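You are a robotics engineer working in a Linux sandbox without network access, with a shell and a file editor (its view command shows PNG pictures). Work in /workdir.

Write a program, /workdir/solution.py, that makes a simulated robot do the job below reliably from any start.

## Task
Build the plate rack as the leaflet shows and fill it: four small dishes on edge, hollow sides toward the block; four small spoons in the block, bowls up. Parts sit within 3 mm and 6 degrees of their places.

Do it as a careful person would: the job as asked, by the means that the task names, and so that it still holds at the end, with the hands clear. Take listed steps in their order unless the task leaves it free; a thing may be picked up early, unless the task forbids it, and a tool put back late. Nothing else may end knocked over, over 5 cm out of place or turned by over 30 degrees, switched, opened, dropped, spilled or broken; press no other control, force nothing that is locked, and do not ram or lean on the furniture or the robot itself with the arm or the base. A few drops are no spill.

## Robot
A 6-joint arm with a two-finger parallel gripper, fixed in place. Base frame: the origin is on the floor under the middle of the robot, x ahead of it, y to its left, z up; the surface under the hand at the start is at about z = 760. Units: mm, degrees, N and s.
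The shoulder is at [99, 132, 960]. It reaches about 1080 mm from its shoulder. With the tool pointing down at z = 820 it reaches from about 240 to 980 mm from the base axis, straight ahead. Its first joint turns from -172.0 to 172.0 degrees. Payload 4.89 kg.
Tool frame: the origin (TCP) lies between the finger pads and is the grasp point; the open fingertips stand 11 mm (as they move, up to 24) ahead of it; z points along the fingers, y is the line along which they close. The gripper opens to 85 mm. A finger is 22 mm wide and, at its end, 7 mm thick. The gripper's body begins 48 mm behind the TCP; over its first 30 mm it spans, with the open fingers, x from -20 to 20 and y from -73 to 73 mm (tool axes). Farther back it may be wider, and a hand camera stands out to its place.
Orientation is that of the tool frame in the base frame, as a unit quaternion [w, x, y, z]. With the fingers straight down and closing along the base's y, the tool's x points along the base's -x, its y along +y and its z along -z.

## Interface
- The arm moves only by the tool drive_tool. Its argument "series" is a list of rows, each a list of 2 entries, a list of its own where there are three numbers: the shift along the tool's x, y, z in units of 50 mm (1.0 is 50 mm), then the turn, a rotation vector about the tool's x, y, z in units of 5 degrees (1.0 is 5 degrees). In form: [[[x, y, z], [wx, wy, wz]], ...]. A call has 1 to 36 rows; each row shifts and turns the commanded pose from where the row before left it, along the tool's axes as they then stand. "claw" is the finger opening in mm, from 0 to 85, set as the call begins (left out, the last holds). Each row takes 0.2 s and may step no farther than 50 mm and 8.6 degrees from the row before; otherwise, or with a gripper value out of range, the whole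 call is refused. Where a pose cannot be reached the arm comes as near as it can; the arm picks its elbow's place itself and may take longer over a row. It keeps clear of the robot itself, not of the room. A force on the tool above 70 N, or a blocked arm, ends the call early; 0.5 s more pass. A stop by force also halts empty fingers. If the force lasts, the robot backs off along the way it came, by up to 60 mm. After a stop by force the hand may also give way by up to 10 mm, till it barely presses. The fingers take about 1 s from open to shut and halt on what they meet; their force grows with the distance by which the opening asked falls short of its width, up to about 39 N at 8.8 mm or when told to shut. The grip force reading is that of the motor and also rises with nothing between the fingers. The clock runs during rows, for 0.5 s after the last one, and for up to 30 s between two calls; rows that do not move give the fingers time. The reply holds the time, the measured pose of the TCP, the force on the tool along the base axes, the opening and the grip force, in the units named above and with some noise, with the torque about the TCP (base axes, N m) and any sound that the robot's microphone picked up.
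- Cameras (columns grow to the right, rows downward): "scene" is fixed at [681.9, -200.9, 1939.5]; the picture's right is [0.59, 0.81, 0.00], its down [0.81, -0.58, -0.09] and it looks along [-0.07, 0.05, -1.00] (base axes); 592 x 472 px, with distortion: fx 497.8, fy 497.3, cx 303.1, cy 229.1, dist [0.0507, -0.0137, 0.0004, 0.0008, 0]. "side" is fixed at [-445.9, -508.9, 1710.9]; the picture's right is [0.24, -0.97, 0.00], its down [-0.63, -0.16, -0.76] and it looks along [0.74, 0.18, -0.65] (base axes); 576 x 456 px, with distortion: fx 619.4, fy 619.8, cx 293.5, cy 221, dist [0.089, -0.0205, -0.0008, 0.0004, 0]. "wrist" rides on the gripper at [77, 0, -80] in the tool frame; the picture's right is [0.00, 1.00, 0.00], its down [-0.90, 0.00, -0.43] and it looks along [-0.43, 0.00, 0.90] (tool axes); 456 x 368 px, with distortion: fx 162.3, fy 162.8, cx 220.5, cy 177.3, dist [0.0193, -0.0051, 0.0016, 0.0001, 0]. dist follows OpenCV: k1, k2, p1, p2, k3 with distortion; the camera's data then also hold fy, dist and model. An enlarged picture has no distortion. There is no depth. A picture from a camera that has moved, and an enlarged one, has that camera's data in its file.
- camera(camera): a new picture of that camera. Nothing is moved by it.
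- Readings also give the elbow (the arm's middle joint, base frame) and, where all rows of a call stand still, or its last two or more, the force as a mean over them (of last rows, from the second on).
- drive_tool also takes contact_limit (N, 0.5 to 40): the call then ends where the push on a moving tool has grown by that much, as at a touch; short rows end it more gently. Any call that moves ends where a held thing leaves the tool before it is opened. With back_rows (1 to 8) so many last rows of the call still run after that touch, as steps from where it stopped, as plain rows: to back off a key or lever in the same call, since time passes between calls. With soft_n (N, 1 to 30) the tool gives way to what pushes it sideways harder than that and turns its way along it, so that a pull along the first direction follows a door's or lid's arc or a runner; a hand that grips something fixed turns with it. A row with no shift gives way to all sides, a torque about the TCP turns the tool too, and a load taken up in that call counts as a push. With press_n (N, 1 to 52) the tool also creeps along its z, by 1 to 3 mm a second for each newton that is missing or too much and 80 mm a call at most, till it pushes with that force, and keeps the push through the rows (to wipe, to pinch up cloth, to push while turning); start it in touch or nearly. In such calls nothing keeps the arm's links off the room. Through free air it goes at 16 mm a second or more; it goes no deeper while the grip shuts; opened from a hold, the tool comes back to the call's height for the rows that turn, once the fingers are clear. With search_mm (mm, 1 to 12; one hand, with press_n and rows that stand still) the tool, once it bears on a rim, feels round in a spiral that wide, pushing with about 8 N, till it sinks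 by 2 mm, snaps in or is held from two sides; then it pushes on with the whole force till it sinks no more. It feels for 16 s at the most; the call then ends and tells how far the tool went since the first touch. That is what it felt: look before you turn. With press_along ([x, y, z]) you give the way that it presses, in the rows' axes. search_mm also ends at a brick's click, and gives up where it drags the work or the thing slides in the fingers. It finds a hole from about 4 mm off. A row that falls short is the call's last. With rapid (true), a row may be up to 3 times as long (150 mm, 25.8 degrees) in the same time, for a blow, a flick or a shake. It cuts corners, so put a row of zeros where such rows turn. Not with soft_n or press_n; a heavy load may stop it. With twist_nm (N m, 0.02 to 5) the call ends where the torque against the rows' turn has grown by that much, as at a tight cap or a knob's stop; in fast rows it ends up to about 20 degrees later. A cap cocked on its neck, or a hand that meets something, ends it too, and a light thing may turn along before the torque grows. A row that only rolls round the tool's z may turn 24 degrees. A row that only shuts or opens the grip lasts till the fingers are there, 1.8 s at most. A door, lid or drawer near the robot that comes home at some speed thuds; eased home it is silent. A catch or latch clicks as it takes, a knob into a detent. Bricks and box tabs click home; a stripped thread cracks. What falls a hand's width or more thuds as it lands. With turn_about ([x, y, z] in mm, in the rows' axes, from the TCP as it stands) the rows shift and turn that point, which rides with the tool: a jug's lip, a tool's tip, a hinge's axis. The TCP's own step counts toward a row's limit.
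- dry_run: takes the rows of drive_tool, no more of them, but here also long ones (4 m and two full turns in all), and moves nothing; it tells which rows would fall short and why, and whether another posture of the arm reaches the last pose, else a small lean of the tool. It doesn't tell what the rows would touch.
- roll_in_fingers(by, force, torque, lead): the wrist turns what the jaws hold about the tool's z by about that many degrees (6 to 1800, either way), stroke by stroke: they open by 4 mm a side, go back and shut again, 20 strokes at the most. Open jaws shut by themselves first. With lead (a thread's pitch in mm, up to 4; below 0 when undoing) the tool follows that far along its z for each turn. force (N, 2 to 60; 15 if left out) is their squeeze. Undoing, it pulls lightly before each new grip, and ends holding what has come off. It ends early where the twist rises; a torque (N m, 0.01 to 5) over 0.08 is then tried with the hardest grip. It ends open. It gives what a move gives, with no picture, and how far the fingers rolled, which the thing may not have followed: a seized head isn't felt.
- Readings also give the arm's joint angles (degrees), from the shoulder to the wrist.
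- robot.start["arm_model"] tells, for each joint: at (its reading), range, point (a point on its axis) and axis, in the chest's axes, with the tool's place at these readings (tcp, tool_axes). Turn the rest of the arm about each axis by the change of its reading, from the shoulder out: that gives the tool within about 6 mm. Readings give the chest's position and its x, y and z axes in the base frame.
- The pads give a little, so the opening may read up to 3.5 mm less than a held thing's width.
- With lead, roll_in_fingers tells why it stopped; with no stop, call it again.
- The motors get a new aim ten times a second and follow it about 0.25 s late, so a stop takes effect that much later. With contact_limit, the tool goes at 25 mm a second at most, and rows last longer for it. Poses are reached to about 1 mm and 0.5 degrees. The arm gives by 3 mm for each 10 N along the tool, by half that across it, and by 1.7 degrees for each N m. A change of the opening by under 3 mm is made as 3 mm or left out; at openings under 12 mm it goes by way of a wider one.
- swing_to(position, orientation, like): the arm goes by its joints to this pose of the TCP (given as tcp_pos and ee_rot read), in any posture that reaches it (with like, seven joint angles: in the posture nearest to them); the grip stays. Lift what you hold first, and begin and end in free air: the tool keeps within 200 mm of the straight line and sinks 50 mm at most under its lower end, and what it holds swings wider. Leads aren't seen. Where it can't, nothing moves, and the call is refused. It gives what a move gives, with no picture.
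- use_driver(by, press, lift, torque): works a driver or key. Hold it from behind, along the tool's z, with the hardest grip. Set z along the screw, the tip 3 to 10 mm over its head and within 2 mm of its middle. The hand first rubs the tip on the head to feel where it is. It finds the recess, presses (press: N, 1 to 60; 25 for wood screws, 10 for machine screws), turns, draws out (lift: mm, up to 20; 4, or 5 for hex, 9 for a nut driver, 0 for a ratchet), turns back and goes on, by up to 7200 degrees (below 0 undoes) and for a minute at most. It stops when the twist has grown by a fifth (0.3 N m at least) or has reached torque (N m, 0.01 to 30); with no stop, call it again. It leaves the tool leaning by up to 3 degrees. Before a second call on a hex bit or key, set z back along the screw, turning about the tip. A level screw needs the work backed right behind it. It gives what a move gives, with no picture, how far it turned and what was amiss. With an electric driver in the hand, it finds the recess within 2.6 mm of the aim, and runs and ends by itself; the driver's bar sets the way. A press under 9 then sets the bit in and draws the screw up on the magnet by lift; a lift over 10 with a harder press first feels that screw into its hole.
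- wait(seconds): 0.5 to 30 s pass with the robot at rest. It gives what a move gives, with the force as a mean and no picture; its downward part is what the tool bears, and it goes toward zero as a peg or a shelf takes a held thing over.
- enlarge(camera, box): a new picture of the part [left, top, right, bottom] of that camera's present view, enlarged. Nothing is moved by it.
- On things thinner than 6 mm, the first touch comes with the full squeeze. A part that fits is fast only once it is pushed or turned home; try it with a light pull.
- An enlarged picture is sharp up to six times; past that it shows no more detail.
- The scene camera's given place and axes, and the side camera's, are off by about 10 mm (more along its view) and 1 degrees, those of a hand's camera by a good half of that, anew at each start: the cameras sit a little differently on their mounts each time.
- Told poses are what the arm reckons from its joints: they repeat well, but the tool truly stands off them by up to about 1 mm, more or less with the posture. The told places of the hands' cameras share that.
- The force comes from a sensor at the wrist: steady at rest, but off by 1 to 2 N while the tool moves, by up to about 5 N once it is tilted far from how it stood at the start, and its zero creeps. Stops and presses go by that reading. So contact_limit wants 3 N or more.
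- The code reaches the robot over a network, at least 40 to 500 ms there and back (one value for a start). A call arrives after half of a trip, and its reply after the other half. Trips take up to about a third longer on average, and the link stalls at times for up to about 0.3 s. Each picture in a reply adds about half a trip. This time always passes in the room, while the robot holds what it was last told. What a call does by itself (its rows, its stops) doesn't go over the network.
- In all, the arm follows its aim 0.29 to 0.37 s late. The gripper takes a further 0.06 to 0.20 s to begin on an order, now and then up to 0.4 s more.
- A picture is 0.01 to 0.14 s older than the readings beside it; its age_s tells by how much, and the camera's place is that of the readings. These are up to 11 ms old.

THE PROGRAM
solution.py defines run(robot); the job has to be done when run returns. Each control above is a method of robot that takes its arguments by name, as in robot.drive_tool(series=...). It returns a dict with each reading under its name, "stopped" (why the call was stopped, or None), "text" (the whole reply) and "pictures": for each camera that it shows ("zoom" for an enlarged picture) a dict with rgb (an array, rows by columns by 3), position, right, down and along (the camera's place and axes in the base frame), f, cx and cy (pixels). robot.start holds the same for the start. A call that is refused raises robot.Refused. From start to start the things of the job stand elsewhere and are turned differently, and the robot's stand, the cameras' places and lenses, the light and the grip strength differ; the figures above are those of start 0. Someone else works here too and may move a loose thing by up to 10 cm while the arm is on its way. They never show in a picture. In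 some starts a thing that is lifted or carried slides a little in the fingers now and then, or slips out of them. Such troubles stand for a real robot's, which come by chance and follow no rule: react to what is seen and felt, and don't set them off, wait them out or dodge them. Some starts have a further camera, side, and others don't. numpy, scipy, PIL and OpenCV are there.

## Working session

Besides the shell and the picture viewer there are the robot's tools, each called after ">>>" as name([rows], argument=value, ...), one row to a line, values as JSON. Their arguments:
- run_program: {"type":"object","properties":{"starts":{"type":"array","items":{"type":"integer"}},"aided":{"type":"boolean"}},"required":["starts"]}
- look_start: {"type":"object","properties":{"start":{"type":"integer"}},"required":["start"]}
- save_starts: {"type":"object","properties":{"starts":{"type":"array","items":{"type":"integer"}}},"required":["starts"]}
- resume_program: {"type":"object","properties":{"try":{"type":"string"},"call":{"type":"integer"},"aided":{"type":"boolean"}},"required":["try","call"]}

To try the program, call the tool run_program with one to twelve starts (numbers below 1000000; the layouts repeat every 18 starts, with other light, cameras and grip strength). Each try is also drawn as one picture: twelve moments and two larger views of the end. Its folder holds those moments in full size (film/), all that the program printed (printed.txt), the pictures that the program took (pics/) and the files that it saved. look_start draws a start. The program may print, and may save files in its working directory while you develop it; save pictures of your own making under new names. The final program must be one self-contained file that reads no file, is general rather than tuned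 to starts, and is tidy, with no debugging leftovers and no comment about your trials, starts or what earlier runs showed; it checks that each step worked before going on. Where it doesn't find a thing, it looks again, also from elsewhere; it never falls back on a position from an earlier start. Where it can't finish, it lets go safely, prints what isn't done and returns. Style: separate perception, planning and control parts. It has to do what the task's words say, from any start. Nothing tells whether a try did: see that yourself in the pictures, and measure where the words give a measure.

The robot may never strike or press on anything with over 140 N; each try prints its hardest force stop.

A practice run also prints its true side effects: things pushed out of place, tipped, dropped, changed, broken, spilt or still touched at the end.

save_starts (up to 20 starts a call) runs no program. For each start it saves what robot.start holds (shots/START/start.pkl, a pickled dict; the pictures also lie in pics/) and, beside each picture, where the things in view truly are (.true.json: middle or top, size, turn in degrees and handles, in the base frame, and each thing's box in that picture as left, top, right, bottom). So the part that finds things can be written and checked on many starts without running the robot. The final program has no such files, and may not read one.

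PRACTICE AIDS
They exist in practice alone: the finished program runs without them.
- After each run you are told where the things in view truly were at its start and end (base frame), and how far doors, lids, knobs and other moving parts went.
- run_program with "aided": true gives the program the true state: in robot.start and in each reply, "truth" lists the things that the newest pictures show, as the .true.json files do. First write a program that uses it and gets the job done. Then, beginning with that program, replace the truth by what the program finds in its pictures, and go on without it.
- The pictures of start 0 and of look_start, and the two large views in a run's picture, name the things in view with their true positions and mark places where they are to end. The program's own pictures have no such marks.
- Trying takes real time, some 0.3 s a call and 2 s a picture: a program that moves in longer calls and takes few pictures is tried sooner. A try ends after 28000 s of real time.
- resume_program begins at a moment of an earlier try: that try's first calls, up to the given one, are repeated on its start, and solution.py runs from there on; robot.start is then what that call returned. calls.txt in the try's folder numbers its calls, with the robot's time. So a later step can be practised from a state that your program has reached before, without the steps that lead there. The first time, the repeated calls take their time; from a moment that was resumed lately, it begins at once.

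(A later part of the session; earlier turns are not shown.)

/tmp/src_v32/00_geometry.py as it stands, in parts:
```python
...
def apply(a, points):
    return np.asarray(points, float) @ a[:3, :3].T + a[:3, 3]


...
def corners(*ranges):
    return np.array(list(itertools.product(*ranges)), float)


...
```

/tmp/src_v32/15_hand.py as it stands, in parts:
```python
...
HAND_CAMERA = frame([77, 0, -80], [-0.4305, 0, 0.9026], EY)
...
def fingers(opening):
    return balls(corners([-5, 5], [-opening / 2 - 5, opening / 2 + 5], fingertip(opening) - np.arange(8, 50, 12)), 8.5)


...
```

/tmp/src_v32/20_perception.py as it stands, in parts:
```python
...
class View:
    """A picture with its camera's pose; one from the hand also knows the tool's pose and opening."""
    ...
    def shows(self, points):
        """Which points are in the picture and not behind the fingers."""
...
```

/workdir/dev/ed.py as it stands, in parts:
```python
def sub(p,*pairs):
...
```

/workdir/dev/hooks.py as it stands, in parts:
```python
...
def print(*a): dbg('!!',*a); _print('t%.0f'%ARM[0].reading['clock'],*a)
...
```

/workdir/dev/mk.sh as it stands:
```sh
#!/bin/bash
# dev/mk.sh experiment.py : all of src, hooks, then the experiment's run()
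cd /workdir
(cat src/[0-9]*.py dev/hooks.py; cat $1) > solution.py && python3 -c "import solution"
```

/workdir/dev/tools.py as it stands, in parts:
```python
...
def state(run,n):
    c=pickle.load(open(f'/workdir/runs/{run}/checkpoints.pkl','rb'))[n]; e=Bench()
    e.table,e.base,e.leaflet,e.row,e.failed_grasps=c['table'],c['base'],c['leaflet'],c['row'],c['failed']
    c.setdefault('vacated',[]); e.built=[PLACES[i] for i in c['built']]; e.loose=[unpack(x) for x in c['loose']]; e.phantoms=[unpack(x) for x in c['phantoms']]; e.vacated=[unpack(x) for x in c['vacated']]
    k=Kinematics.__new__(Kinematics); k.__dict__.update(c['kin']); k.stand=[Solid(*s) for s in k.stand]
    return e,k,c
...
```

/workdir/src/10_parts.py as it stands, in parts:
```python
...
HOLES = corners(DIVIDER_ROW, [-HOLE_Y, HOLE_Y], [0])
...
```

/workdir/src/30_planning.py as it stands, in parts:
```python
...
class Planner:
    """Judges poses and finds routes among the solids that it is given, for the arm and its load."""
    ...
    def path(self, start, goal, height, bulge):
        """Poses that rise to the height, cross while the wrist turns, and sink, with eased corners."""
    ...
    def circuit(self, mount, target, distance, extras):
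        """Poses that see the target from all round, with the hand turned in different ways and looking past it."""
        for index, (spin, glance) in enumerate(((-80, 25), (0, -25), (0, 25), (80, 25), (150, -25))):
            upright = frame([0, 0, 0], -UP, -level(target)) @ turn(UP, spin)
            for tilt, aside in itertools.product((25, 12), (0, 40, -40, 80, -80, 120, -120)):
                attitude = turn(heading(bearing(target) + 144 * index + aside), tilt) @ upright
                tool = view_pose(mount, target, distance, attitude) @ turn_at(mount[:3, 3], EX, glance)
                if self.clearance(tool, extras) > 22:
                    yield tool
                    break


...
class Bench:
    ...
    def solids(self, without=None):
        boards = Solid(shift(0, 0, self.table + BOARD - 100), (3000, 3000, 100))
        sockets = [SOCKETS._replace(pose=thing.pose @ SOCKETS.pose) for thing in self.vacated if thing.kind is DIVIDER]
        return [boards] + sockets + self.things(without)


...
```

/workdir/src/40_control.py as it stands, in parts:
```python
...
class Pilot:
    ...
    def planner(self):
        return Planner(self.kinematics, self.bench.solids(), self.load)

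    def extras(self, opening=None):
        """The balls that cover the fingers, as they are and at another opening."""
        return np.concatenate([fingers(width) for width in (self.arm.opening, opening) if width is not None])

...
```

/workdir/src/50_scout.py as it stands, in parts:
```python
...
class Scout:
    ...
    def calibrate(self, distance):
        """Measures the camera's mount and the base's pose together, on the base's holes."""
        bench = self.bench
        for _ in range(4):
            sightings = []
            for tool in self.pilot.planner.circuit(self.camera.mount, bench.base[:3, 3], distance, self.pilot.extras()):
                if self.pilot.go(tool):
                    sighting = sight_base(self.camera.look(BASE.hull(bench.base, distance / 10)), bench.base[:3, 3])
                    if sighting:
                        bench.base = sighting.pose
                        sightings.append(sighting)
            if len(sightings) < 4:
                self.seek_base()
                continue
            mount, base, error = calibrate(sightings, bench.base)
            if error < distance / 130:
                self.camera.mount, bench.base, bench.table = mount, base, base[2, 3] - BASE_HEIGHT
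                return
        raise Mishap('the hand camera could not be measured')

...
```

View /workdir/pics/a.png

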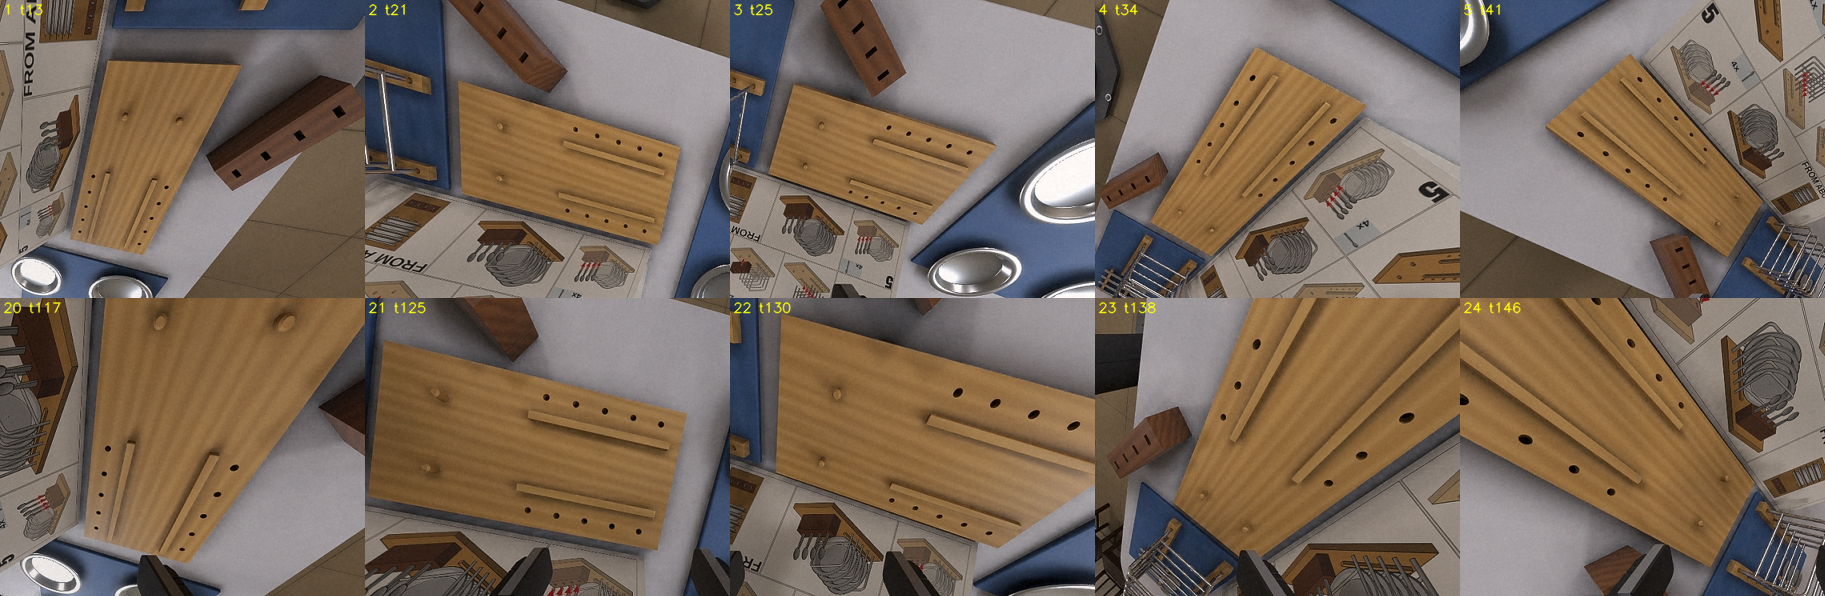

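```bash
cd /workdir; cat dev/ed.py; python3 - <<'E'
import sys; sys.path.insert(0,'dev')
from ed import sub
sub('src/30_planning.py',("((-80, 25), (0, -25), (0, 25), (80, 25), (150, -25))","((-80, 20), (0, -20), (0, 20), (80, 20), (150, -20))"))
sub('src/50_scout.py',("""            sightings = []
            for tool in self.pilot.planner.circuit(self.camera.mount, bench.base[:3, 3], distance, self.pilot.extras()):""",
"""            sightings, target = [], apply(bench.base, 0.7 * HOLES.mean(0))
            for tool in self.pilot.planner.circuit(self.camera.mount, target, distance, self.pilot.extras()):"""))
E
cat > dev/t48.py <<'E'
import sys; sys.path.insert(0,'dev')
from tools import *
for run in sorted(glob.glob('runs/032*'))+sorted(glob.glob('runs/030*')):
    run=run.split('/')[1]
    try: e,k,c=state(run,0)
    except Exception as x: continue
    pl=Planner(k,e.solids()); out=[]
    for tool in pl.circuit(HAND_CAMERA,apply(e.base,.7*HOLES.mean(0)),230,fingers(85)):
        v=View(dict(rgb=np.zeros((368,456,3)),f=162.3,cx=220.5,cy=177.3),tool@c['mount'],tool,85)
        out.append((int(v.shows(apply(e.base,HOLES)).sum()),int(v.shows(apply(e.base,corners([-125, -80, -35, 40, 90, 135], [-20, 20], [0]))).sum())))
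    print(run,out)
E
python3 dev/t48.py
```

```text
def sub(p,*pairs):
    p='/workdir/'+p; s=open(p).read()
    for a,b in pairs:
        if isinstance(a,tuple):
            i=s.index(a[0]); j=s.index(a[1],i) if a[1] else len(s); s=s[:i]+b+s[j:]
        else:
            assert s.count(a)==1,(p,a,s.count(a)); s=s.replace(a,b)
    open(p,'w').write(s)
032_start22 [(10, 8), (10, 12), (10, 12), (10, 12), (10, 12)]
032_start29 [(10, 8), (10, 12), (10, 12), (10, 12), (10, 12)]
032_start30 [(10, 8), (10, 12), (10, 12), (10, 12), (10, 12)]
032_start32 [(10, 8), (10, 12), (10, 12), (9, 12), (10, 12)]
032_start35 [(10, 8), (10, 12), (10, 12), (10, 12), (10, 12)]
032_start36 [(10, 8), (10, 12), (10, 12), (10, 12), (10, 12)]
032_start37 [(10, 8), (10, 12), (10, 11), (9, 12), (10, 12)]
030_start25 [(10, 8), (10, 12), (10, 12), (10, 12), (10, 12)]
030_start26 [(10, 8), (10, 12), (10, 12), (10, 12), (10, 12)]
030_start28 [(10, 8), (10, 12), (10, 12), (10, 12), (10, 12)]
030_start29 [(10, 8), (10, 12), (10, 12), (10, 12), (10, 12)]
030_start31 [(10, 8), (10, 12), (10, 12), (10, 12), (10, 12)]
030_start32 [(10, 8), (10, 12), (10, 12), (9, 12), (10, 12)]
030_start33 [(10, 8), (10, 12), (10, 12), (10, 12), (10, 12)]
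```

```bash
cd /workdir; rm -rf runs/029* runs/033*; cat dev/none.py; dev/mk.sh dev/none.py
```

```text
(no output)
```

>>> run_program(starts=[44,45,46,47,48,49,50,51], aided=true)

```text
start 44: the program ran to its end; ended at 1542 s after 948 calls; force stops 0; side effects: none; picture: runs/034_start44/film.png
truly, at the start (base frame, mm): plate rack base middle [615.0, -163.0, 776.0], turned -135.0 degrees; wire divider middle [464.0, -313.0, 833.0], turned -135.0 degrees; wire divider middle [442.0, -336.0, 833.0], turned -135.0 degrees; wire divider middle [419.0, -359.0, 833.0], turned -135.0 degrees; wire divider middle [396.0, -381.0, 833.0], turned -135.0 degrees; wire divider middle [374.0, -404.0, 833.0], turned -135.0 degrees; small steel dish middle [880.0, 183.0, 777.0], turned 45.0 degrees; small steel dish middle [762.0, 67.0, 777.0], turned 45.0 degrees; small steel dish middle [1053.0, 85.0, 777.0], turned 61.0 degrees; small steel dish middle [878.0, -51.0, 777.0], turned 45.0 degrees; spoon block middle [463.0, -136.0, 790.0], turned -38.0 degrees; small steel spoon middle [318.0, -393.0, 778.0], turned -135.0 degrees; small steel spoon middle [296.0, -416.0, 778.0], turned -135.0 degrees; small steel spoon middle [273.0, -438.0, 778.0], turned -135.0 degrees; small steel spoon middle [250.0, -461.0, 778.0], turned -135.0 degrees; small blue board middle [350.0, -371.0, 771.0], turned -135.0 degrees
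truly, at the end (base frame, mm): plate rack base middle [616.0, -163.0, 776.0], turned -135.0 degrees; wire divider middle [706.0, -72.0, 831.0], turned -135.0 degrees; wire divider middle [685.0, -93.0, 831.0], turned -135.0 degrees; wire divider middle [664.0, -115.0, 831.0], turned -135.0 degrees; wire divider middle [643.0, -136.0, 831.0], turned -135.0 degrees; wire divider middle [620.0, -159.0, 831.0], turned -135.0 degrees; small steel dish middle [676.0, -102.0, 849.0], turned -43.0 degrees; small steel dish middle [634.0, -143.0, 849.0], turned -42.0 degrees; small steel dish middle [697.0, -79.0, 849.0], turned -44.0 degrees; small steel dish middle [656.0, -123.0, 849.0], turned -43.0 degrees; spoon block middle [553.0, -227.0, 810.0], turned 45.0 degrees; small steel spoon middle [585.0, -259.0, 864.0], turned -135.0 degrees; small steel spoon middle [565.0, -240.0, 864.0], turned -135.0 degrees; small steel spoon middle [543.0, -218.0, 864.0], turned -135.0 degrees; small steel spoon middle [523.0, -197.0, 864.0], turned -135.0 degrees; plate rack leaflet middle [718.0, -324.0, 893.0], turned -135.0 degrees

start 45: the program ran to its end; ended at 1633 s after 1073 calls; force stops 0; side effects: none; picture: runs/034_start45/film.png
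truly, at the start (base frame, mm): plate rack base middle [686.0, -304.0, 776.0], turned -135.0 degrees; wire divider middle [535.0, -455.0, 833.0], turned -135.0 degrees; wire divider middle [512.0, -478.0, 833.0], turned -135.0 degrees; wire divider middle [490.0, -500.0, 833.0], turned -135.0 degrees; wire divider middle [467.0, -523.0, 833.0], turned -135.0 degrees; wire divider middle [445.0, -545.0, 833.0], turned -135.0 degrees; small steel dish middle [912.0, 56.0, 777.0], turned 50.0 degrees; small steel dish middle [806.0, -71.0, 777.0], turned 50.0 degrees; small steel dish middle [1120.0, -11.0, 776.0], turned 9.0 degrees; small steel dish middle [933.0, -178.0, 777.0], turned 50.0 degrees; spoon block middle [622.0, -162.0, 790.0], turned 96.0 degrees; small steel spoon middle [389.0, -535.0, 778.0], turned -135.0 degrees; small steel spoon middle [366.0, -557.0, 778.0], turned -135.0 degrees; small steel spoon middle [344.0, -580.0, 778.0], turned -135.0 degrees; small steel spoon middle [321.0, -603.0, 778.0], turned -135.0 degrees
truly, at the end (base frame, mm): plate rack base middle [686.0, -304.0, 776.0], turned -135.0 degrees; wire divider middle [777.0, -214.0, 831.0], turned -135.0 degrees; wire divider middle [756.0, -235.0, 831.0], turned -135.0 degrees; wire divider middle [734.0, -256.0, 831.0], turned -135.0 degrees; wire divider middle [713.0, -278.0, 831.0], turned -135.0 degrees; wire divider middle [688.0, -303.0, 831.0], turned -135.0 degrees; small steel dish middle [747.0, -243.0, 849.0], turned -42.0 degrees; small steel dish middle [704.0, -285.0, 849.0], turned -42.0 degrees; small steel dish middle [768.0, -222.0, 849.0], turned -71.0 degrees; small steel dish middle [724.0, -263.0, 850.0], turned -44.0 degrees; spoon block middle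 [622.0, -368.0, 810.0], turned 45.0 degrees; small steel spoon middle [654.0, -399.0, 864.0], turned -135.0 degrees; small steel spoon middle [635.0, -381.0, 864.0], turned -135.0 degrees; small steel spoon middle [614.0, -359.0, 864.0], turned -135.0 degrees; small steel spoon middle [593.0, -338.0, 864.0], turned -135.0 degrees; plate rack leaflet middle [767.0, -484.0, 893.0], turned -135.0 degrees
t262 Divider: it is not in the fingers as it should be.

start 46: the program ran to its end; ended at 3330 s after 2252 calls; force stops 0; side effects: none; picture: runs/034_start46/film.png
truly, at the start (base frame, mm): plate rack base middle [509.0, -269.0, 776.0], turned -135.0 degrees; wire divider middle [358.0, -420.0, 833.0], turned -135.0 degrees; wire divider middle [336.0, -442.0, 833.0], turned -135.0 degrees; wire divider middle [313.0, -465.0, 833.0], turned -135.0 degrees; wire divider middle [290.0, -487.0, 833.0], turned -135.0 degrees; wire divider middle [268.0, -510.0, 833.0], turned -135.0 degrees; small steel dish middle [794.0, 83.0, 777.0], turned 39.0 degrees; small steel dish middle [665.0, -22.0, 777.0], turned 39.0 degrees; small steel dish middle [924.0, -37.0, 777.0], turned -50.0 degrees; small steel dish middle [770.0, -150.0, 777.0], turned 39.0 degrees; spoon block middle [365.0, -206.0, 790.0], turned 169.0 degrees; small steel spoon middle [212.0, -499.0, 778.0], turned -135.0 degrees; small steel spoon middle [190.0, -522.0, 778.0], turned -135.0 degrees; small steel spoon middle [167.0, -545.0, 778.0], turned -135.0 degrees; small steel spoon middle [144.0, -567.0, 778.0], turned -135.0 degrees; small blue board middle [244.0, -477.0, 771.0], turned -135.0 degrees
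truly, at the end (base frame, mm): plate rack base middle [510.0, -273.0, 776.0], turned -136.0 degrees; wire divider middle [602.0, -183.0, 831.0], turned -136.0 degrees; wire divider middle [581.0, -204.0, 831.0], turned -136.0 degrees; wire divider middle [559.0, -225.0, 831.0], turned -136.0 degrees; wire divider middle [538.0, -246.0, 831.0], turned -136.0 degrees; wire divider middle [514.0, -269.0, 831.0], turned -136.0 degrees; small steel dish middle [571.0, -211.0, 850.0], turned -44.0 degrees; small steel dish middle [551.0, -234.0, 849.0], turned -44.0 degrees; small steel dish middle [593.0, -190.0, 850.0], turned 133.0 degrees; small steel dish middle [528.0, -254.0, 849.0], turned -44.0 degrees; spoon block middle [446.0, -336.0, 810.0], turned -136.0 degrees; small steel spoon middle [479.0, -371.0, 864.0], turned -136.0 degrees; small steel spoon middle [458.0, -350.0, 864.0], turned -136.0 degrees; small steel spoon middle [438.0, -327.0, 864.0], turned -136.0 degrees; small steel spoon middle [416.0, -305.0, 864.0], turned -136.0 degrees; plate rack leaflet middle [590.0, -449.0, 893.0], turned -135.0 degrees
t628 Block: the fingers met something beside it.
t888 Dish: it is not in the fingers as it should be.
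t1062 Dish: it is not in the fingers as it should be.
t1352 Dish: one is not where it was seen.
t1504 Dish: one is not where it was seen.
t1711 Dish: one is not where it was seen.
t1972 Dish: one is not where it was seen.
t2464 Dish: none can be taken.
t2762 Dish: it is not in the fingers as it should be.

start 47: the program ran to its end; ended at 1626 s after 972 calls; force stops 0; side effects: none; picture: runs/034_start47/film.png
truly, at the start (base frame, mm): plate rack base middle [613.0, -225.0, 776.0], turned -136.0 degrees; wire divider middle [464.0, -384.0, 833.0], turned -135.0 degrees; wire divider middle [442.0, -407.0, 833.0], turned -135.0 degrees; wire divider middle [419.0, -429.0, 833.0], turned -135.0 degrees; wire divider middle [396.0, -452.0, 833.0], turned -135.0 degrees; wire divider middle [374.0, -475.0, 833.0], turned -135.0 degrees; small steel dish middle [876.0, 110.0, 777.0], turned 46.0 degrees; small steel dish middle [762.0, -11.0, 777.0], turned 46.0 degrees; small steel dish middle [1046.0, 17.0, 777.0], turned 62.0 degrees; small steel dish middle [923.0, -149.0, 777.0], turned 174.0 degrees; spoon block middle [404.0, -267.0, 797.0], turned 132.0 degrees; small steel spoon middle [318.0, -464.0, 778.0], turned -135.0 degrees; small steel spoon middle [296.0, -487.0, 778.0], turned -135.0 degrees; small steel spoon middle [273.0, -509.0, 778.0], turned -135.0 degrees; small steel spoon middle [250.0, -532.0, 778.0], turned -135.0 degrees
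truly, at the end (base frame, mm): plate rack base middle [613.0, -225.0, 776.0], turned -136.0 degrees; wire divider middle [706.0, -137.0, 831.0], turned -136.0 degrees; wire divider middle [684.0, -157.0, 831.0], turned -136.0 degrees; wire divider middle [662.0, -178.0, 831.0], turned -136.0 degrees; wire divider middle [641.0, -199.0, 831.0], turned -136.0 degrees; wire divider middle [615.0, -223.0, 831.0], turned -136.0 degrees; small steel dish middle [674.0, -164.0, 849.0], turned -43.0 degrees; small steel dish middle [631.0, -206.0, 849.0], turned -43.0 degrees; small steel dish middle [697.0, -144.0, 850.0], turned -45.0 degrees; small steel dish middle [656.0, -188.0, 850.0], turned 133.0 degrees; spoon block middle [548.0, -287.0, 810.0], turned -136.0 degrees; small steel spoon middle [579.0, -320.0, 864.0], turned -136.0 degrees; small steel spoon middle [560.0, -301.0, 864.0], turned -136.0 degrees; small steel spoon middle [540.0, -279.0, 864.0], turned -137.0 degrees; small steel spoon middle [519.0, -257.0, 864.0], turned -137.0 degrees; plate rack leaflet middle [696.0, -413.0, 893.0], turned -135.0 degrees

start 48: the program ran to its end; ended at 1975 s after 1091 calls; force stops 0; side effects: none; picture: runs/034_start48/film.png
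truly, at the start (base frame, mm): plate rack base middle [452.0, -272.0, 776.0], turned -130.0 degrees; wire divider middle [323.0, -455.0, 833.0], turned -135.0 degrees; wire divider middle [300.0, -478.0, 833.0], turned -135.0 degrees; wire divider middle [278.0, -500.0, 833.0], turned -135.0 degrees; wire divider middle [255.0, -523.0, 833.0], turned -135.0 degrees; wire divider middle [232.0, -545.0, 833.0], turned -135.0 degrees; small steel dish middle [767.0, 39.0, 777.0], turned 44.0 degrees; small steel dish middle [647.0, -76.0, 777.0], turned 44.0 degrees; small steel dish middle [890.0, -91.0, 777.0], turned 44.0 degrees; small steel dish middle [762.0, -195.0, 777.0], turned 44.0 degrees; spoon block middle [216.0, -383.0, 798.0], turned -36.0 degrees; small steel spoon middle [177.0, -535.0, 778.0], turned -135.0 degrees; small steel spoon middle [154.0, -557.0, 778.0], turned -135.0 degrees; small steel spoon middle [132.0, -580.0, 778.0], turned -135.0 degrees; small steel spoon middle [109.0, -603.0, 778.0], turned -135.0 degrees; small blue board middle [209.0, -513.0, 771.0], turned -135.0 degrees
truly, at the end (base frame, mm): plate rack base middle [452.0, -272.0, 776.0], turned -131.0 degrees; wire divider middle [535.0, -175.0, 831.0], turned -131.0 degrees; wire divider middle [516.0, -198.0, 831.0], turned -131.0 degrees; wire divider middle [496.0, -220.0, 831.0], turned -131.0 degrees; wire divider middle [476.0, -243.0, 831.0], turned -131.0 degrees; wire divider middle [453.0, -270.0, 831.0], turned -131.0 degrees; small steel dish middle [508.0, -206.0, 849.0], turned -39.0 degrees; small steel dish middle [467.0, -250.0, 850.0], turned -38.0 degrees; small steel dish middle [526.0, -182.0, 850.0], turned -38.0 degrees; small steel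 dish middle [490.0, -230.0, 850.0], turned -40.0 degrees; spoon block middle [393.0, -341.0, 810.0], turned 50.0 degrees; small steel spoon middle [430.0, -372.0, 864.0], turned -130.0 degrees; small steel spoon middle [407.0, -353.0, 864.0], turned -130.0 degrees; small steel spoon middle [383.0, -332.0, 864.0], turned -130.0 degrees; small steel spoon middle [361.0, -315.0, 864.0], turned -130.0 degrees; plate rack leaflet middle [574.0, -472.0, 893.0], turned -135.0 degrees
t1015 Dish: it is no longer where it was seen.

start 49: the program ran to its end; ended at 1694 s after 1038 calls; force stops 0; side effects: none; picture: runs/034_start49/film.png
truly, at the start (base frame, mm): plate rack base middle [638.0, -246.0, 776.0], turned -140.0 degrees; wire divider middle [500.0, -420.0, 833.0], turned -135.0 degrees; wire divider middle [477.0, -442.0, 833.0], turned -135.0 degrees; wire divider middle [454.0, -465.0, 833.0], turned -135.0 degrees; wire divider middle [432.0, -488.0, 833.0], turned -135.0 degrees; wire divider middle [409.0, -510.0, 833.0], turned -135.0 degrees; small steel dish middle [935.0, 93.0, 777.0], turned 39.0 degrees; small steel dish middle [806.0, -12.0, 777.0], turned 39.0 degrees; small steel dish middle [1101.0, -14.0, 777.0], turned -35.0 degrees; small steel dish middle [911.0, -141.0, 777.0], turned 39.0 degrees; spoon block middle [357.0, -366.0, 798.0], turned -90.0 degrees; small steel spoon middle [353.0, -499.0, 778.0], turned -135.0 degrees; small steel spoon middle [331.0, -522.0, 778.0], turned -135.0 degrees; small steel spoon middle [308.0, -545.0, 778.0], turned -135.0 degrees; small steel spoon middle [286.0, -567.0, 778.0], turned -135.0 degrees
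truly, at the end (base frame, mm): plate rack base middle [641.0, -243.0, 776.0], turned -140.0 degrees; wire divider middle [739.0, -160.0, 831.0], turned -140.0 degrees; wire divider middle [716.0, -180.0, 831.0], turned -140.0 degrees; wire divider middle [693.0, -199.0, 831.0], turned -140.0 degrees; wire divider middle [670.0, -219.0, 831.0], turned -140.0 degrees; wire divider middle [645.0, -240.0, 831.0], turned -140.0 degrees; small steel dish middle [706.0, -186.0, 850.0], turned -49.0 degrees; small steel dish middle [662.0, -227.0, 850.0], turned -48.0 degrees; small steel dish middle [730.0, -169.0, 849.0], turned -71.0 degrees; small steel dish middle [684.0, -207.0, 849.0], turned -49.0 degrees; spoon block middle [572.0, -301.0, 810.0], turned -140.0 degrees; small steel spoon middle [602.0, -338.0, 864.0], turned -140.0 degrees; small steel spoon middle [584.0, -314.0, 864.0], turned -140.0 degrees; small steel spoon middle [564.0, -293.0, 864.0], turned -140.0 degrees; small steel spoon middle [545.0, -269.0, 864.0], turned -139.0 degrees; plate rack leaflet middle [732.0, -449.0, 893.0], turned -135.0 degrees
t1192 Dish: it met something on its way in.
t1236 Dish: it met something on its way in.

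start 50: the program ran to its end; ended at 1452 s after 945 calls; force stops 0; side effects: none; picture: runs/034_start50/film.png
truly, at the start (base frame, mm): plate rack base middle [571.0, -263.0, 776.0], turned -138.0 degrees; wire divider middle [429.0, -420.0, 833.0], turned -135.0 degrees; wire divider middle [406.0, -442.0, 833.0], turned -135.0 degrees; wire divider middle [384.0, -465.0, 833.0], turned -135.0 degrees; wire divider middle [361.0, -487.0, 833.0], turned -135.0 degrees; wire divider middle [338.0, -510.0, 833.0], turned -135.0 degrees; small steel dish middle [825.0, 89.0, 777.0], turned 49.0 degrees; small steel dish middle [717.0, -37.0, 777.0], turned 49.0 degrees; small steel dish middle [1008.0, 22.0, 777.0], turned -136.0 degrees; small steel dish middle [843.0, -145.0, 777.0], turned 49.0 degrees; spoon block middle [332.0, -323.0, 798.0], turned -40.0 degrees; small steel spoon middle [283.0, -499.0, 778.0], turned -135.0 degrees; small steel spoon middle [260.0, -522.0, 778.0], turned -135.0 degrees; small steel spoon middle [238.0, -545.0, 778.0], turned -135.0 degrees; small steel spoon middle [215.0, -567.0, 778.0], turned -135.0 degrees; plate rack leaflet middle [661.0, -449.0, 893.0], turned -135.0 degrees
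truly, at the end (base frame, mm): plate rack base middle [573.0, -265.0, 776.0], turned -139.0 degrees; wire divider middle [669.0, -181.0, 831.0], turned -139.0 degrees; wire divider middle [646.0, -201.0, 831.0], turned -139.0 degrees; wire divider middle [624.0, -221.0, 831.0], turned -139.0 degrees; wire divider middle [601.0, -240.0, 831.0], turned -139.0 degrees; wire divider middle [577.0, -262.0, 831.0], turned -139.0 degrees; small steel dish middle [636.0, -207.0, 849.0], turned -45.0 degrees; small steel dish middle [593.0, -248.0, 849.0], turned -45.0 degrees; small steel dish middle [659.0, -188.0, 849.0], turned 133.0 degrees; small steel dish middle [616.0, -229.0, 849.0], turned -40.0 degrees; spoon block middle [505.0, -325.0, 810.0], turned 41.0 degrees; small steel spoon middle [536.0, -362.0, 864.0], turned -139.0 degrees; small steel spoon middle [517.0, -339.0, 864.0], turned -139.0 degrees; small steel spoon middle [497.0, -317.0, 864.0], turned -139.0 degrees; small steel spoon middle [476.0, -293.0, 864.0], turned -139.0 degrees; plate rack leaflet middle [661.0, -449.0, 893.0], turned -135.0 degrees

start 51: the program ran to its end; ended at 1583 s after 932 calls; force stops 0; side effects: none; picture: runs/034_start51/film.png
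truly, at the start (base frame, mm): plate rack base middle [629.0, -259.0, 776.0], turned -136.0 degrees; wire divider middle [500.0, -420.0, 833.0], turned -135.0 degrees; wire divider middle [477.0, -442.0, 833.0], turned -135.0 degrees; wire divider middle [454.0, -465.0, 833.0], turned -135.0 degrees; wire divider middle [432.0, -487.0, 833.0], turned -135.0 degrees; wire divider middle [409.0, -510.0, 833.0], turned -135.0 degrees; small steel dish middle [907.0, 74.0, 777.0], turned 45.0 degrees; small steel dish middle [789.0, -44.0, 777.0], turned 45.0 degrees; small steel dish middle [1071.0, -59.0, 777.0], turned -24.0 degrees; small steel dish middle [907.0, -161.0, 777.0], turned 45.0 degrees; spoon block middle [373.0, -373.0, 798.0], turned -45.0 degrees; small steel spoon middle [354.0, -499.0, 778.0], turned -135.0 degrees; small steel spoon middle [331.0, -522.0, 778.0], turned -135.0 degrees; small steel spoon middle [308.0, -545.0, 778.0], turned -135.0 degrees; small steel spoon middle [286.0, -567.0, 778.0], turned -135.0 degrees
truly, at the end (base frame, mm): plate rack base middle [629.0, -259.0, 776.0], turned -136.0 degrees; wire divider middle [722.0, -171.0, 831.0], turned -136.0 degrees; wire divider middle [700.0, -192.0, 831.0], turned -136.0 degrees; wire divider middle [678.0, -212.0, 831.0], turned -136.0 degrees; wire divider middle [657.0, -233.0, 831.0], turned -136.0 degrees; wire divider middle [633.0, -256.0, 831.0], turned -137.0 degrees; small steel dish middle [690.0, -198.0, 849.0], turned -43.0 degrees; small steel dish middle [647.0, -240.0, 849.0], turned -43.0 degrees; small steel dish middle [712.0, -177.0, 850.0], turned -55.0 degrees; small steel dish middle [671.0, -221.0, 850.0], turned -46.0 degrees; spoon block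 middle [564.0, -321.0, 810.0], turned 44.0 degrees; small steel spoon middle [596.0, -356.0, 864.0], turned -136.0 degrees; small steel spoon middle [575.0, -334.0, 864.0], turned -136.0 degrees; small steel spoon middle [552.0, -309.0, 864.0], turned -136.0 degrees; small steel spoon middle [534.0, -291.0, 864.0], turned -136.0 degrees; plate rack leaflet middle [732.0, -449.0, 893.0], turned -135.0 degrees
```

```bash
cd /workdir; grep -h calibrated runs/034*/debug.txt | cut -c1-150; echo; sed -n '/== pick block/,$p' runs/034_start46/debug.txt | cut -c1-260 | head -150
```

```text
t47 calibrated [10, 10, 10, 10, 10] [0.45 3.24 2.2 ] [ 0.13 -0.17 -0.56] base [ 615.91 -161.16  780.82] -135.12 err 0.78
t164 calibrated [10, 10, 10, 10, 10] [-1.97  3.85  2.  ] [ 0.12 -0.   -0.55] base [ 615.34 -161.55  780.77] -135.06 err 0.24
t38 calibrated [10, 10, 10, 10, 10] [ 0.95  0.6  -9.11] [-0.25 -0.51 -0.14] base [ 686.78 -304.46  780.05] -134.98 err 0.49
t140 calibrated [10, 10, 10, 10, 10] [ 0.91  0.23 -9.72] [-0.23 -0.45 -0.21] base [ 686.48 -304.02  779.28] -134.90 err 0.31
t45 calibrated [10, 10, 10, 10, 10] [-2.27  4.75 -2.44] [-0.   -0.57 -0.21] base [ 508.7  -269.47  780.95] -135.12 err 0.20
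t156 calibrated [9, 10, 10, 10, 10] [-2.3   5.01 -2.55] [ 0.01 -0.58 -0.25] base [ 508.73 -269.27  780.48] -135.09 err 0.36
t66 calibrated [10, 10, 10, 10, 10] [ 6.84 -2.98  5.78] [ 0.04 -0.04 -0.25] base [ 612.63 -224.09  779.79] -136.34 err 0.31
t179 calibrated [10, 10, 10, 10, 10] [ 6.51 -2.84  5.79] [ 0.04 -0.06 -0.13] base [ 612.61 -224.1   779.91] -136.43 err 0.19
t55 calibrated [10, 10, 10, 10, 10] [-5.26 -1.41  7.99] [0.63 0.25 0.45] base [ 451.47 -271.34  780.19] -130.39 err 0.25
t194 calibrated [9, 10, 10, 10, 10] [-5.32 -1.42  8.15] [0.58 0.25 0.41] base [ 451.5  -271.61  779.85] -130.36 err 0.25
t44 calibrated [10, 10, 10, 10, 10] [ 0.25 -0.22 -1.21] [-0.1   0.65 -0.32] base [ 638.07 -245.45  779.62] -140.21 err 0.45
t152 calibrated [10, 10, 10, 10, 10] [ 0.32 -0.71 -1.38] [-0.17  0.61 -0.36] base [ 637.86 -245.53  779.13] -140.17 err 0.23
t42 calibrated [10, 10, 10, 10, 10] [-1.21 -1.23 -7.09] [0.08 0.17 0.27] base [ 571.04 -262.41  780.05] -138.46 err 0.22
t147 calibrated [10, 10, 10, 10, 10] [-1.66 -1.26 -6.81] [0.06 0.18 0.2 ] base [ 570.93 -262.83  779.91] -138.39 err 0.21
t46 calibrated [10, 10, 10, 10, 10] [ 3.23 -1.41 -7.41] [-0.05 -0.55 -0.07] base [ 629.43 -258.68  780.32] -136.22 err 0.30
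t160 calibrated [10, 10, 10, 10, 10] [ 2.4  -1.86 -7.85] [-0.1  -0.51 -0.06] base [ 629.09 -259.03  780.05] -136.22 err 0.35

t600 == pick block w 14.0 #5
t616   fit inspect block [85, 86] q0.87 n256 [ 0. -0.  1.] [2. 1. 0.] [ 365. -207.  821.] tilt 1
t622 == take block w 58.0  merit 26 direct z [ 0.  0. -1.] at [ 0.  0. -4.]
t623   fit confirm block [87] q0.93 n94 [-0.14  0.19 -0.48] [ 0.02  0.   -0.05]
t628   creep False [ 0.44  0.26 23.23] F [0.0, 0.0, 1.1]
t628 !! Block: the fingers met something beside it.
t628 == recover block w 58.0 #6
t631 grip 68 [ 365.1 -206.3  838.9] F [-0.07, -0.05, 0.75] w 68.0  
t658   fit fit_rack 128 [91] q0.64 n128 [-0.62 -0.08  0.  ] [ 0.    0.   -0.01]
t658   fit fit_rack 128 [92] q0.70 n128 [-0.64 -0.07  0.  ] [ 0.    0.   -0.08]
t658 dry run refused [ 259.48 -334.39  935.21]
t658 dry run refused [ 259.48 -334.39  935.21]
t658 dry run refused [ 259.48 -334.39  935.21]
t658 dry run refused [ 259.48 -334.39  935.21]
t658 no route view_from [ 259.48 -334.39  935.21] 91 111
t672   review block [93, 94] - 0.10
t730   stock 7s dis 0.83(665,-23,785) dis 0.80(769,-151,785) dis 0.78(793,81,786) spo 0.82(188,-521,780) spo 0.81(211,-499,780) spo 0.81(166,-544,780) spo 0.80(143,-567,780) dis 0.73(924,-39,786) blo* 0.83(391,-194,820)
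t730   truth (392,-193,790) tilt 0
t730 == pick block w 84.8 #7
t758   fit inspect block* [109, 110, 111, 112] q0.89 n512 [ 0. -0. -0.] [ 3. -0.  0.] [ 392. -194.  820.] tilt 1
t764 == take block w 58.0  merit 20 direct z [-0.34  0.   -0.94] at [ 0.  0. -4.]
t764   fit confirm block [113] q0.92 n114 [-0.3  -0.38  0.  ] [ 0.   -0.07 -0.03]
t774   creep True [ 0.25  0.07 -0.41] F [-0.3, 1.0, 0.2]
t777 grip 0 [ 392.  -193.8  815.8] F [-0.1, 1.08, 1.01] w 40.0  
t780   load [114] q0.80 [ 0.1   0.1  -0.55] [ 0.01 -0.71  0.03]
t780 == deliver block w 40.0 
t789   fit fit_rack 128 [115] q0.67 n101 [-0.16  0.24  0.  ] [0.   0.   0.02]
t790   load [116] q0.83 [-0.24  0.01  0.29] [-0.01  0.45  0.01]
t793   creep True [-0.46  0.83  0.1 ] F [0.1, 0.6, -0.4]
t802   creep False [ 0.34 -0.27 13.6 ] F [0.0, 2.1, -2.4]
t821   search [ -0.4  -2.5 -11.8]
t822   fit load_stays 128 [117] q0.81 n56 [ 0.01 -0.14  0.74] [ 0.11 -0.28 -0.06]
t822 == release block w 40.0 
t826 grip 60 [ 445.3 -335.8  835.1] F [0.21, 1.31, 0.25] w 60.4  
t828   fit fit_rack 256 [118] q0.65 n223 [1.68 3.18 0.  ] [ 0.    0.   -0.78]
t828 dry run refused [ 259.98 -334.57  935.21]
t828 dry run refused [ 259.98 -334.57  935.21]
t828 dry run refused [ 259.98 -334.57  935.21]
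t828 dry run refused [ 259.98 -334.57  935.21]
t828 no route view_from [ 259.98 -334.57  935.21] 20 111
t844   review block [119, 120] x 0.83
t844 == pick dish w 60.4 #8
t857   fit inspect dish [121, 122] q0.81 n180 [1. 0. 1.] [0. 2. 0.] [ 771. -152.  787.] tilt 1
t861 == take dish w 16.4  merit 8 direct z [ 0.08 -0.74 -0.67] at [-8. 76. 10.]
t862   fit confirm dish [123] q0.88 n75 [-0.72  0.79 -0.31] [-0.6  -0.93  0.  ]
t870   creep True [-0.04 -0.07 -0.97] F [-0.3, 2.2, 0.4]
t872 grip 7.5 [762.7 -76.4 796.8] F [0.18, 1.43, 2.08] w 12.0  
t876 grip 4.4 [762.5 -76.2 812.5] F [-0.64, 1.86, 2.38] w 10.4  
t884 grip 0 [763.  -76.  827.2] F [-0.04, 1.99, 1.53] w 8.4  
t888   stop {} [762.8 -76.3 894.1] F [-0.5, 2.2, -0.4] w 0.0 stopped in row 3: the held thing left the tool; th 
t888 !! Dish: it is not in the fingers as it should be.
t888 == recover dish w 0.0 #9
t891 grip 10 [763.  -76.3 894.5] F [-0.91, 2.1, -0.18] w 10.0  
t918   fit fit_rack 256 [127] q0.75 n256 [-0.77 -0.23  0.  ] [ 0.    0.   -0.07]
t918   fit fit_rack 256 [128] q0.59 n256 [-0.4  -0.22  0.  ] [ 0.    0.   -0.03]
t943   review dish [129, 130] ---- 0.25 0.27 0.28 0.25
t1006   stock 10s dis 0.83(665,-23,785) dis 0.77(793,81,786) spo 0.82(188,-521,780) spo 0.82(166,-544,780) spo 0.81(211,-499,780) dis 0.72(924,-39,785) spo 0.78(143,-567,780) dis* 0.80(769,-133,786) dis* 0.51(910,-48,783)
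t1006   truth (794,83,777) tilt 0 (665,-22,777) tilt 0 (924,-37,777) tilt 0 (770,-132,777) tilt 0
t1006 == pick dish w 85.2 #10
t1032   fit inspect dish* [145, 146, 147, 148] q0.82 n360 [ 1. -0.  0.] [ 2. -0. -0.] [ 770. -133.  787.] tilt 0
t1038 == take dish w 16.4  merit 8 direct z [-0.74 -0.   -0.67] at [76.  0. 10.]
t1039   fit confirm dish [149] q0.85 n75 [0.53 0.44 0.17] [-0.65  0.32 -0.  ]
t1045   creep True [-0.49 -0.52 -0.34] F [-1.0, 0.9, 0.8]
t1047 grip 7.5 [807.1 -67.5 796.3] F [-0.89, 0.02, 2.5] w 12.0  
t1050 grip 4.4 [807.6 -67.  810.8] F [-1.53, 0.68, 2.22] w 10.0  
t1058 grip 0 [807.  -67.3 825.8] F [-1.7, 0.85, 2.0] w 8.4  
t1062 !! Dish: it is not in the fingers as it should be.
t1062 == recover dish w 7.2 #11
t1094   fit fit_rack 256 [153] q0.72 n256 [-0.44 -0.18  0.  ] [ 0.    0.   -0.01]
t1094   fit fit_rack 256 [154] q0.71 n256 [-0.32  0.19  0.  ] [0. 0. 0.]
t1112   creep False [-0.1 -0.3 13.2] F [-1.8, 1.1, 4.6]
t1114 grip 18.4 [807.6 -67.6 808.8] F [-1.13, 1.19, -0.1] w 18.8  
t1143   review dish [155, 156] ---- 0.25 0.23 0.25 0.29
t1206   stock 10s dis 0.81(665,-23,785) dis 0.77(793,81,786) spo 0.82(189,-522,780) spo 0.81(166,-544,780) spo 0.81(211,-499,779) spo 0.80(143,-567,779) dis 0.71(924,-39,785) dis* 0.49(910,-48,784) dis* 0.81(772,-127,786)
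t1206   truth (794,83,777) tilt 0 (665,-22,777) tilt 0 (924,-37,777) tilt 0 (773,-126,777) tilt 0
t1206 == pick dish w 85.2 #12
t1232   fit inspect dish* [171, 172, 173, 174] q0.81 n360 [ 1. -0.  1.] [ 2.  0. -0.] [ 773. -127.  787.] tilt 1
t1239 == take dish w 16.4  merit 2 direct z [-0.5  -0.55 -0.67] at [51. 56. 10.]
t1240   fit confirm dish [175] q0.92 n75 [0.5  0.72 0.23] [-0.85 -0.07  0.  ]
t1247   creep True [-0.44  0.05  1.12] F [1.0, 4.2, 4.2]
t1249 grip 7.5 [749.1 -54.9 797.9] F [-0.61, 3.47, 4.68] w 11.2  
t1253 grip 4.4 [748.5 -55.6 810.4] F [0.41, 2.47, 1.16] w 8.8  
t1256 grip 0 [749.5 -55.4 825.5] F [0.43, 2.29, 1.68] w 6.8  
t1261   load [176] q0.62 [ 0.04 -0.08  0.36] [0.27 0.49 1.27]
t1261 == deliver dish w 2.0 
t1268   fit fit_rack 256 [177] q0.73 n256 [ 0.32 -0.2   0.  ] [0.   0.   0.03]
t1270   load [178] q0.74 [-0.    0.    0.02] [ 0.03  0.13 -0.06]
t1272   creep True [-1.25  1.03 -0.84] F [-1.2, -0.4, 0.5]
t1275   creep True [-0.15  1.53 -0.44] F [-0.9, -0.3, 0.8]
t1278   creep True [-0.59  0.82 -1.04] F [-0.1, 0.1, 0.2]
t1286   creep True [0.35 0.27 0.66] F [0.1, 0.3, 0.4]
t1288   creep True [0.47 0.68 0.36] F [-0.8, -0.2, 0.3]
t1297   creep True [ 1.37 -0.22  2.26] F [0.2, 0.1, 1.6]
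t1297 == release dish w 2.0 
t1299 grip 12.5 [ 520.9 -264.4  933.5] F [-0.33, -0.19, 1.28] w 12.8  
t1325   review dish [179, 180] x--- 0.58 0.17 0.27 0.30
t1325 == pick dish w 12.8 #13
t1352   fit inspect dish* [181, 182, 183, 184] q0.32 n360 [ 1. -2. -5.] [ 4. -8. -0.] [911. -46. 780.] tilt 7
t1352 !! Dish: one is not where it was seen.
t1352 == recover dish w 20.0 #14
t1356 grip 30 [ 842.3 -111.9  892.7] F [0.3, 0.0, 1.02] w 30.0  
t1386   fit fit_rack 256 [188] q0.68 n256 [-0.34  0.03  0.  ] [ 0.   0.  -0.1]
t1386   fit fit_rack 256 [189] q0.61 n256 [-0.51  0.23  0.  ] [ 0.    0.   -0.06]
t1412   review dish [190, 191] x--- 0.61 0.19 0.27 0.28
t1474   stock 10s dis 0.83(664,-22,785) dis 0.77(793,81,786) spo 0.81(188,-522,779) spo 0.81(166,-544,779) spo 0.80(211,-499,779) spo 0.78(143,-567,779) dis* 0.57(846,99,830) dis 0.71(924,-39,785)
t1474   truth (794,83,777) tilt 0 (664,-21,777) tilt 0 (924,-37,777) tilt 0
t1474 == pick dish w 85.2 #15
t1504   fit inspect dish* [206, 207, 208, 209] q0.22 n360 [ 8. -4. -1.] [-5.  1. -0.] [850.  97. 822.] tilt 70
t1504 !! Dish: one is not where it was seen.
t1504 == recover dish w 20.4 #16
t1508 grip 30.4 [784.1  66.4 954.5] F [0.15, 0.39, 1.13] w 30.4  
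t1536   fit fit_rack 256 [213] q0.68 n256 [-0.21  0.16  0.  ] [ 0.    0.   -0.14]
t1536   fit fit_rack 256 [214] q0.60 n256 [-0.48  0.29  0.  ] [ 0.    0.   -0.06]
t1562   review dish [215, 216] x--- 0.60 0.21 0.27 0.24
t1624   stock 10s dis 0.83(664,-22,785) dis 0.77(793,81,786) spo 0.82(188,-522,779) spo 0.81(166,-544,779) spo 0.81(211,-499,780) spo 0.78(143,-567,779) dis* 0.73(924,-39,785) dis* 0.57(849,97,828)
t1658 dry run refused [ -23.82 -453.5  1179.35]
t1658 dry run refused [ -23.82 -453.5  1179.35]
t1658 dry run refused [ -23.82 -453.5  1179.35]
t1658 dry run refused [ -23.82 -453.5  1179.35]
t1658 no route overlook [ -23.82 -453.5  1179.35] 85 85
t1658 dry run refused [ -19.09 -371.43 1195.19]
t1658 dry run refused [ -19.09 -371.43 1195.19]
t1658 dry run refused [ -19.09 -371.43 1195.19]
t1658 dry run refused [ -19.09 -371.43 1195.19]
t1658 no route overlook [ -19.09 -371.43 1195.19] 85 89
t1658 dry run refused [ -14.12 -285.12 1211.15]
t1658 dry run refused [ -14.12 -285.12 1211.15]
t1658 dry run refused [ -14.12 -285.12 1211.15]
t1658 dry run refused [ -14.12 -285.12 1211.15]
t1658 no route overlook [ -14.12 -285.12 1211.15] 85 97
t1658   stock 29s dis 0.82(664,-22,785) dis 0.77(793,81,786) spo 0.84(188,-522,780) spo 0.83(211,-499,780) spo 0.83(166,-544,780) spo 0.81(143,-567,779) dis* 0.73(924,-39,785) dis* 0.48(406,-458,818)
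t1658   truth (794,83,777) tilt 0 (664,-21,777) tilt 0 (924,-37,777) tilt 0
t1658 == pick dish w 85.2 #17
t1711   fit inspect dish* [237, 238, 239, 240] q0.18 n360 [-15.   7.   9.] [2. 0. 0.] [ 412. -454.  836.] tilt 62
t1711 !! Dish: one is not where it was seen.
t1711 == recover dish w 20.0 #18
t1715 grip 30 [ 384.5 -435.8  957.6] F [-1.05, -0.42, 1.63] w 30.0  
t1745   fit fit_rack 256 [244] q0.61 n256 [-0.19 -0.04  0.  ] [ 0.    0.   -0.07]
t1745   fit fit_rack 256 [245] q0.67 n256 [-0.27 -0.29  0.  ] [ 0.    0.   -0.11]
t1771   review dish [246, 247] x--- 0.60 0.23 0.28 0.25
t1834   stock 9s dis 0.84(664,-22,785) dis 0.77(793,81,786) spo 0.82(188,-522,780) spo 0.82(211,-499,780) spo 0.81(166,-544,780) spo 0.80(143,-567,780) dis 0.72(923,-39,785)
t1867 dry run refused [ -24.2  -453.21 1179.35]
t1867 dry run refused [ -24.2  -453.21 1179.35]
t1867 dry run refused [ -24.2  -453.21 1179.35]
t1867 dry run refused [ -24.2  -453.21 1179.35]
t1867 no route overlook [ -24.2  -453.21 1179.35] 85 85
t1867 dry run refused [ -19.4  -371.13 1195.19]
t1867 dry run refused [ -19.4  -371.13 1195.19]
t1867 dry run refused [ -19.4  -371.13 1195.19]
t1867 dry run refused [ -19.4  -371.13 1195.19]
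```

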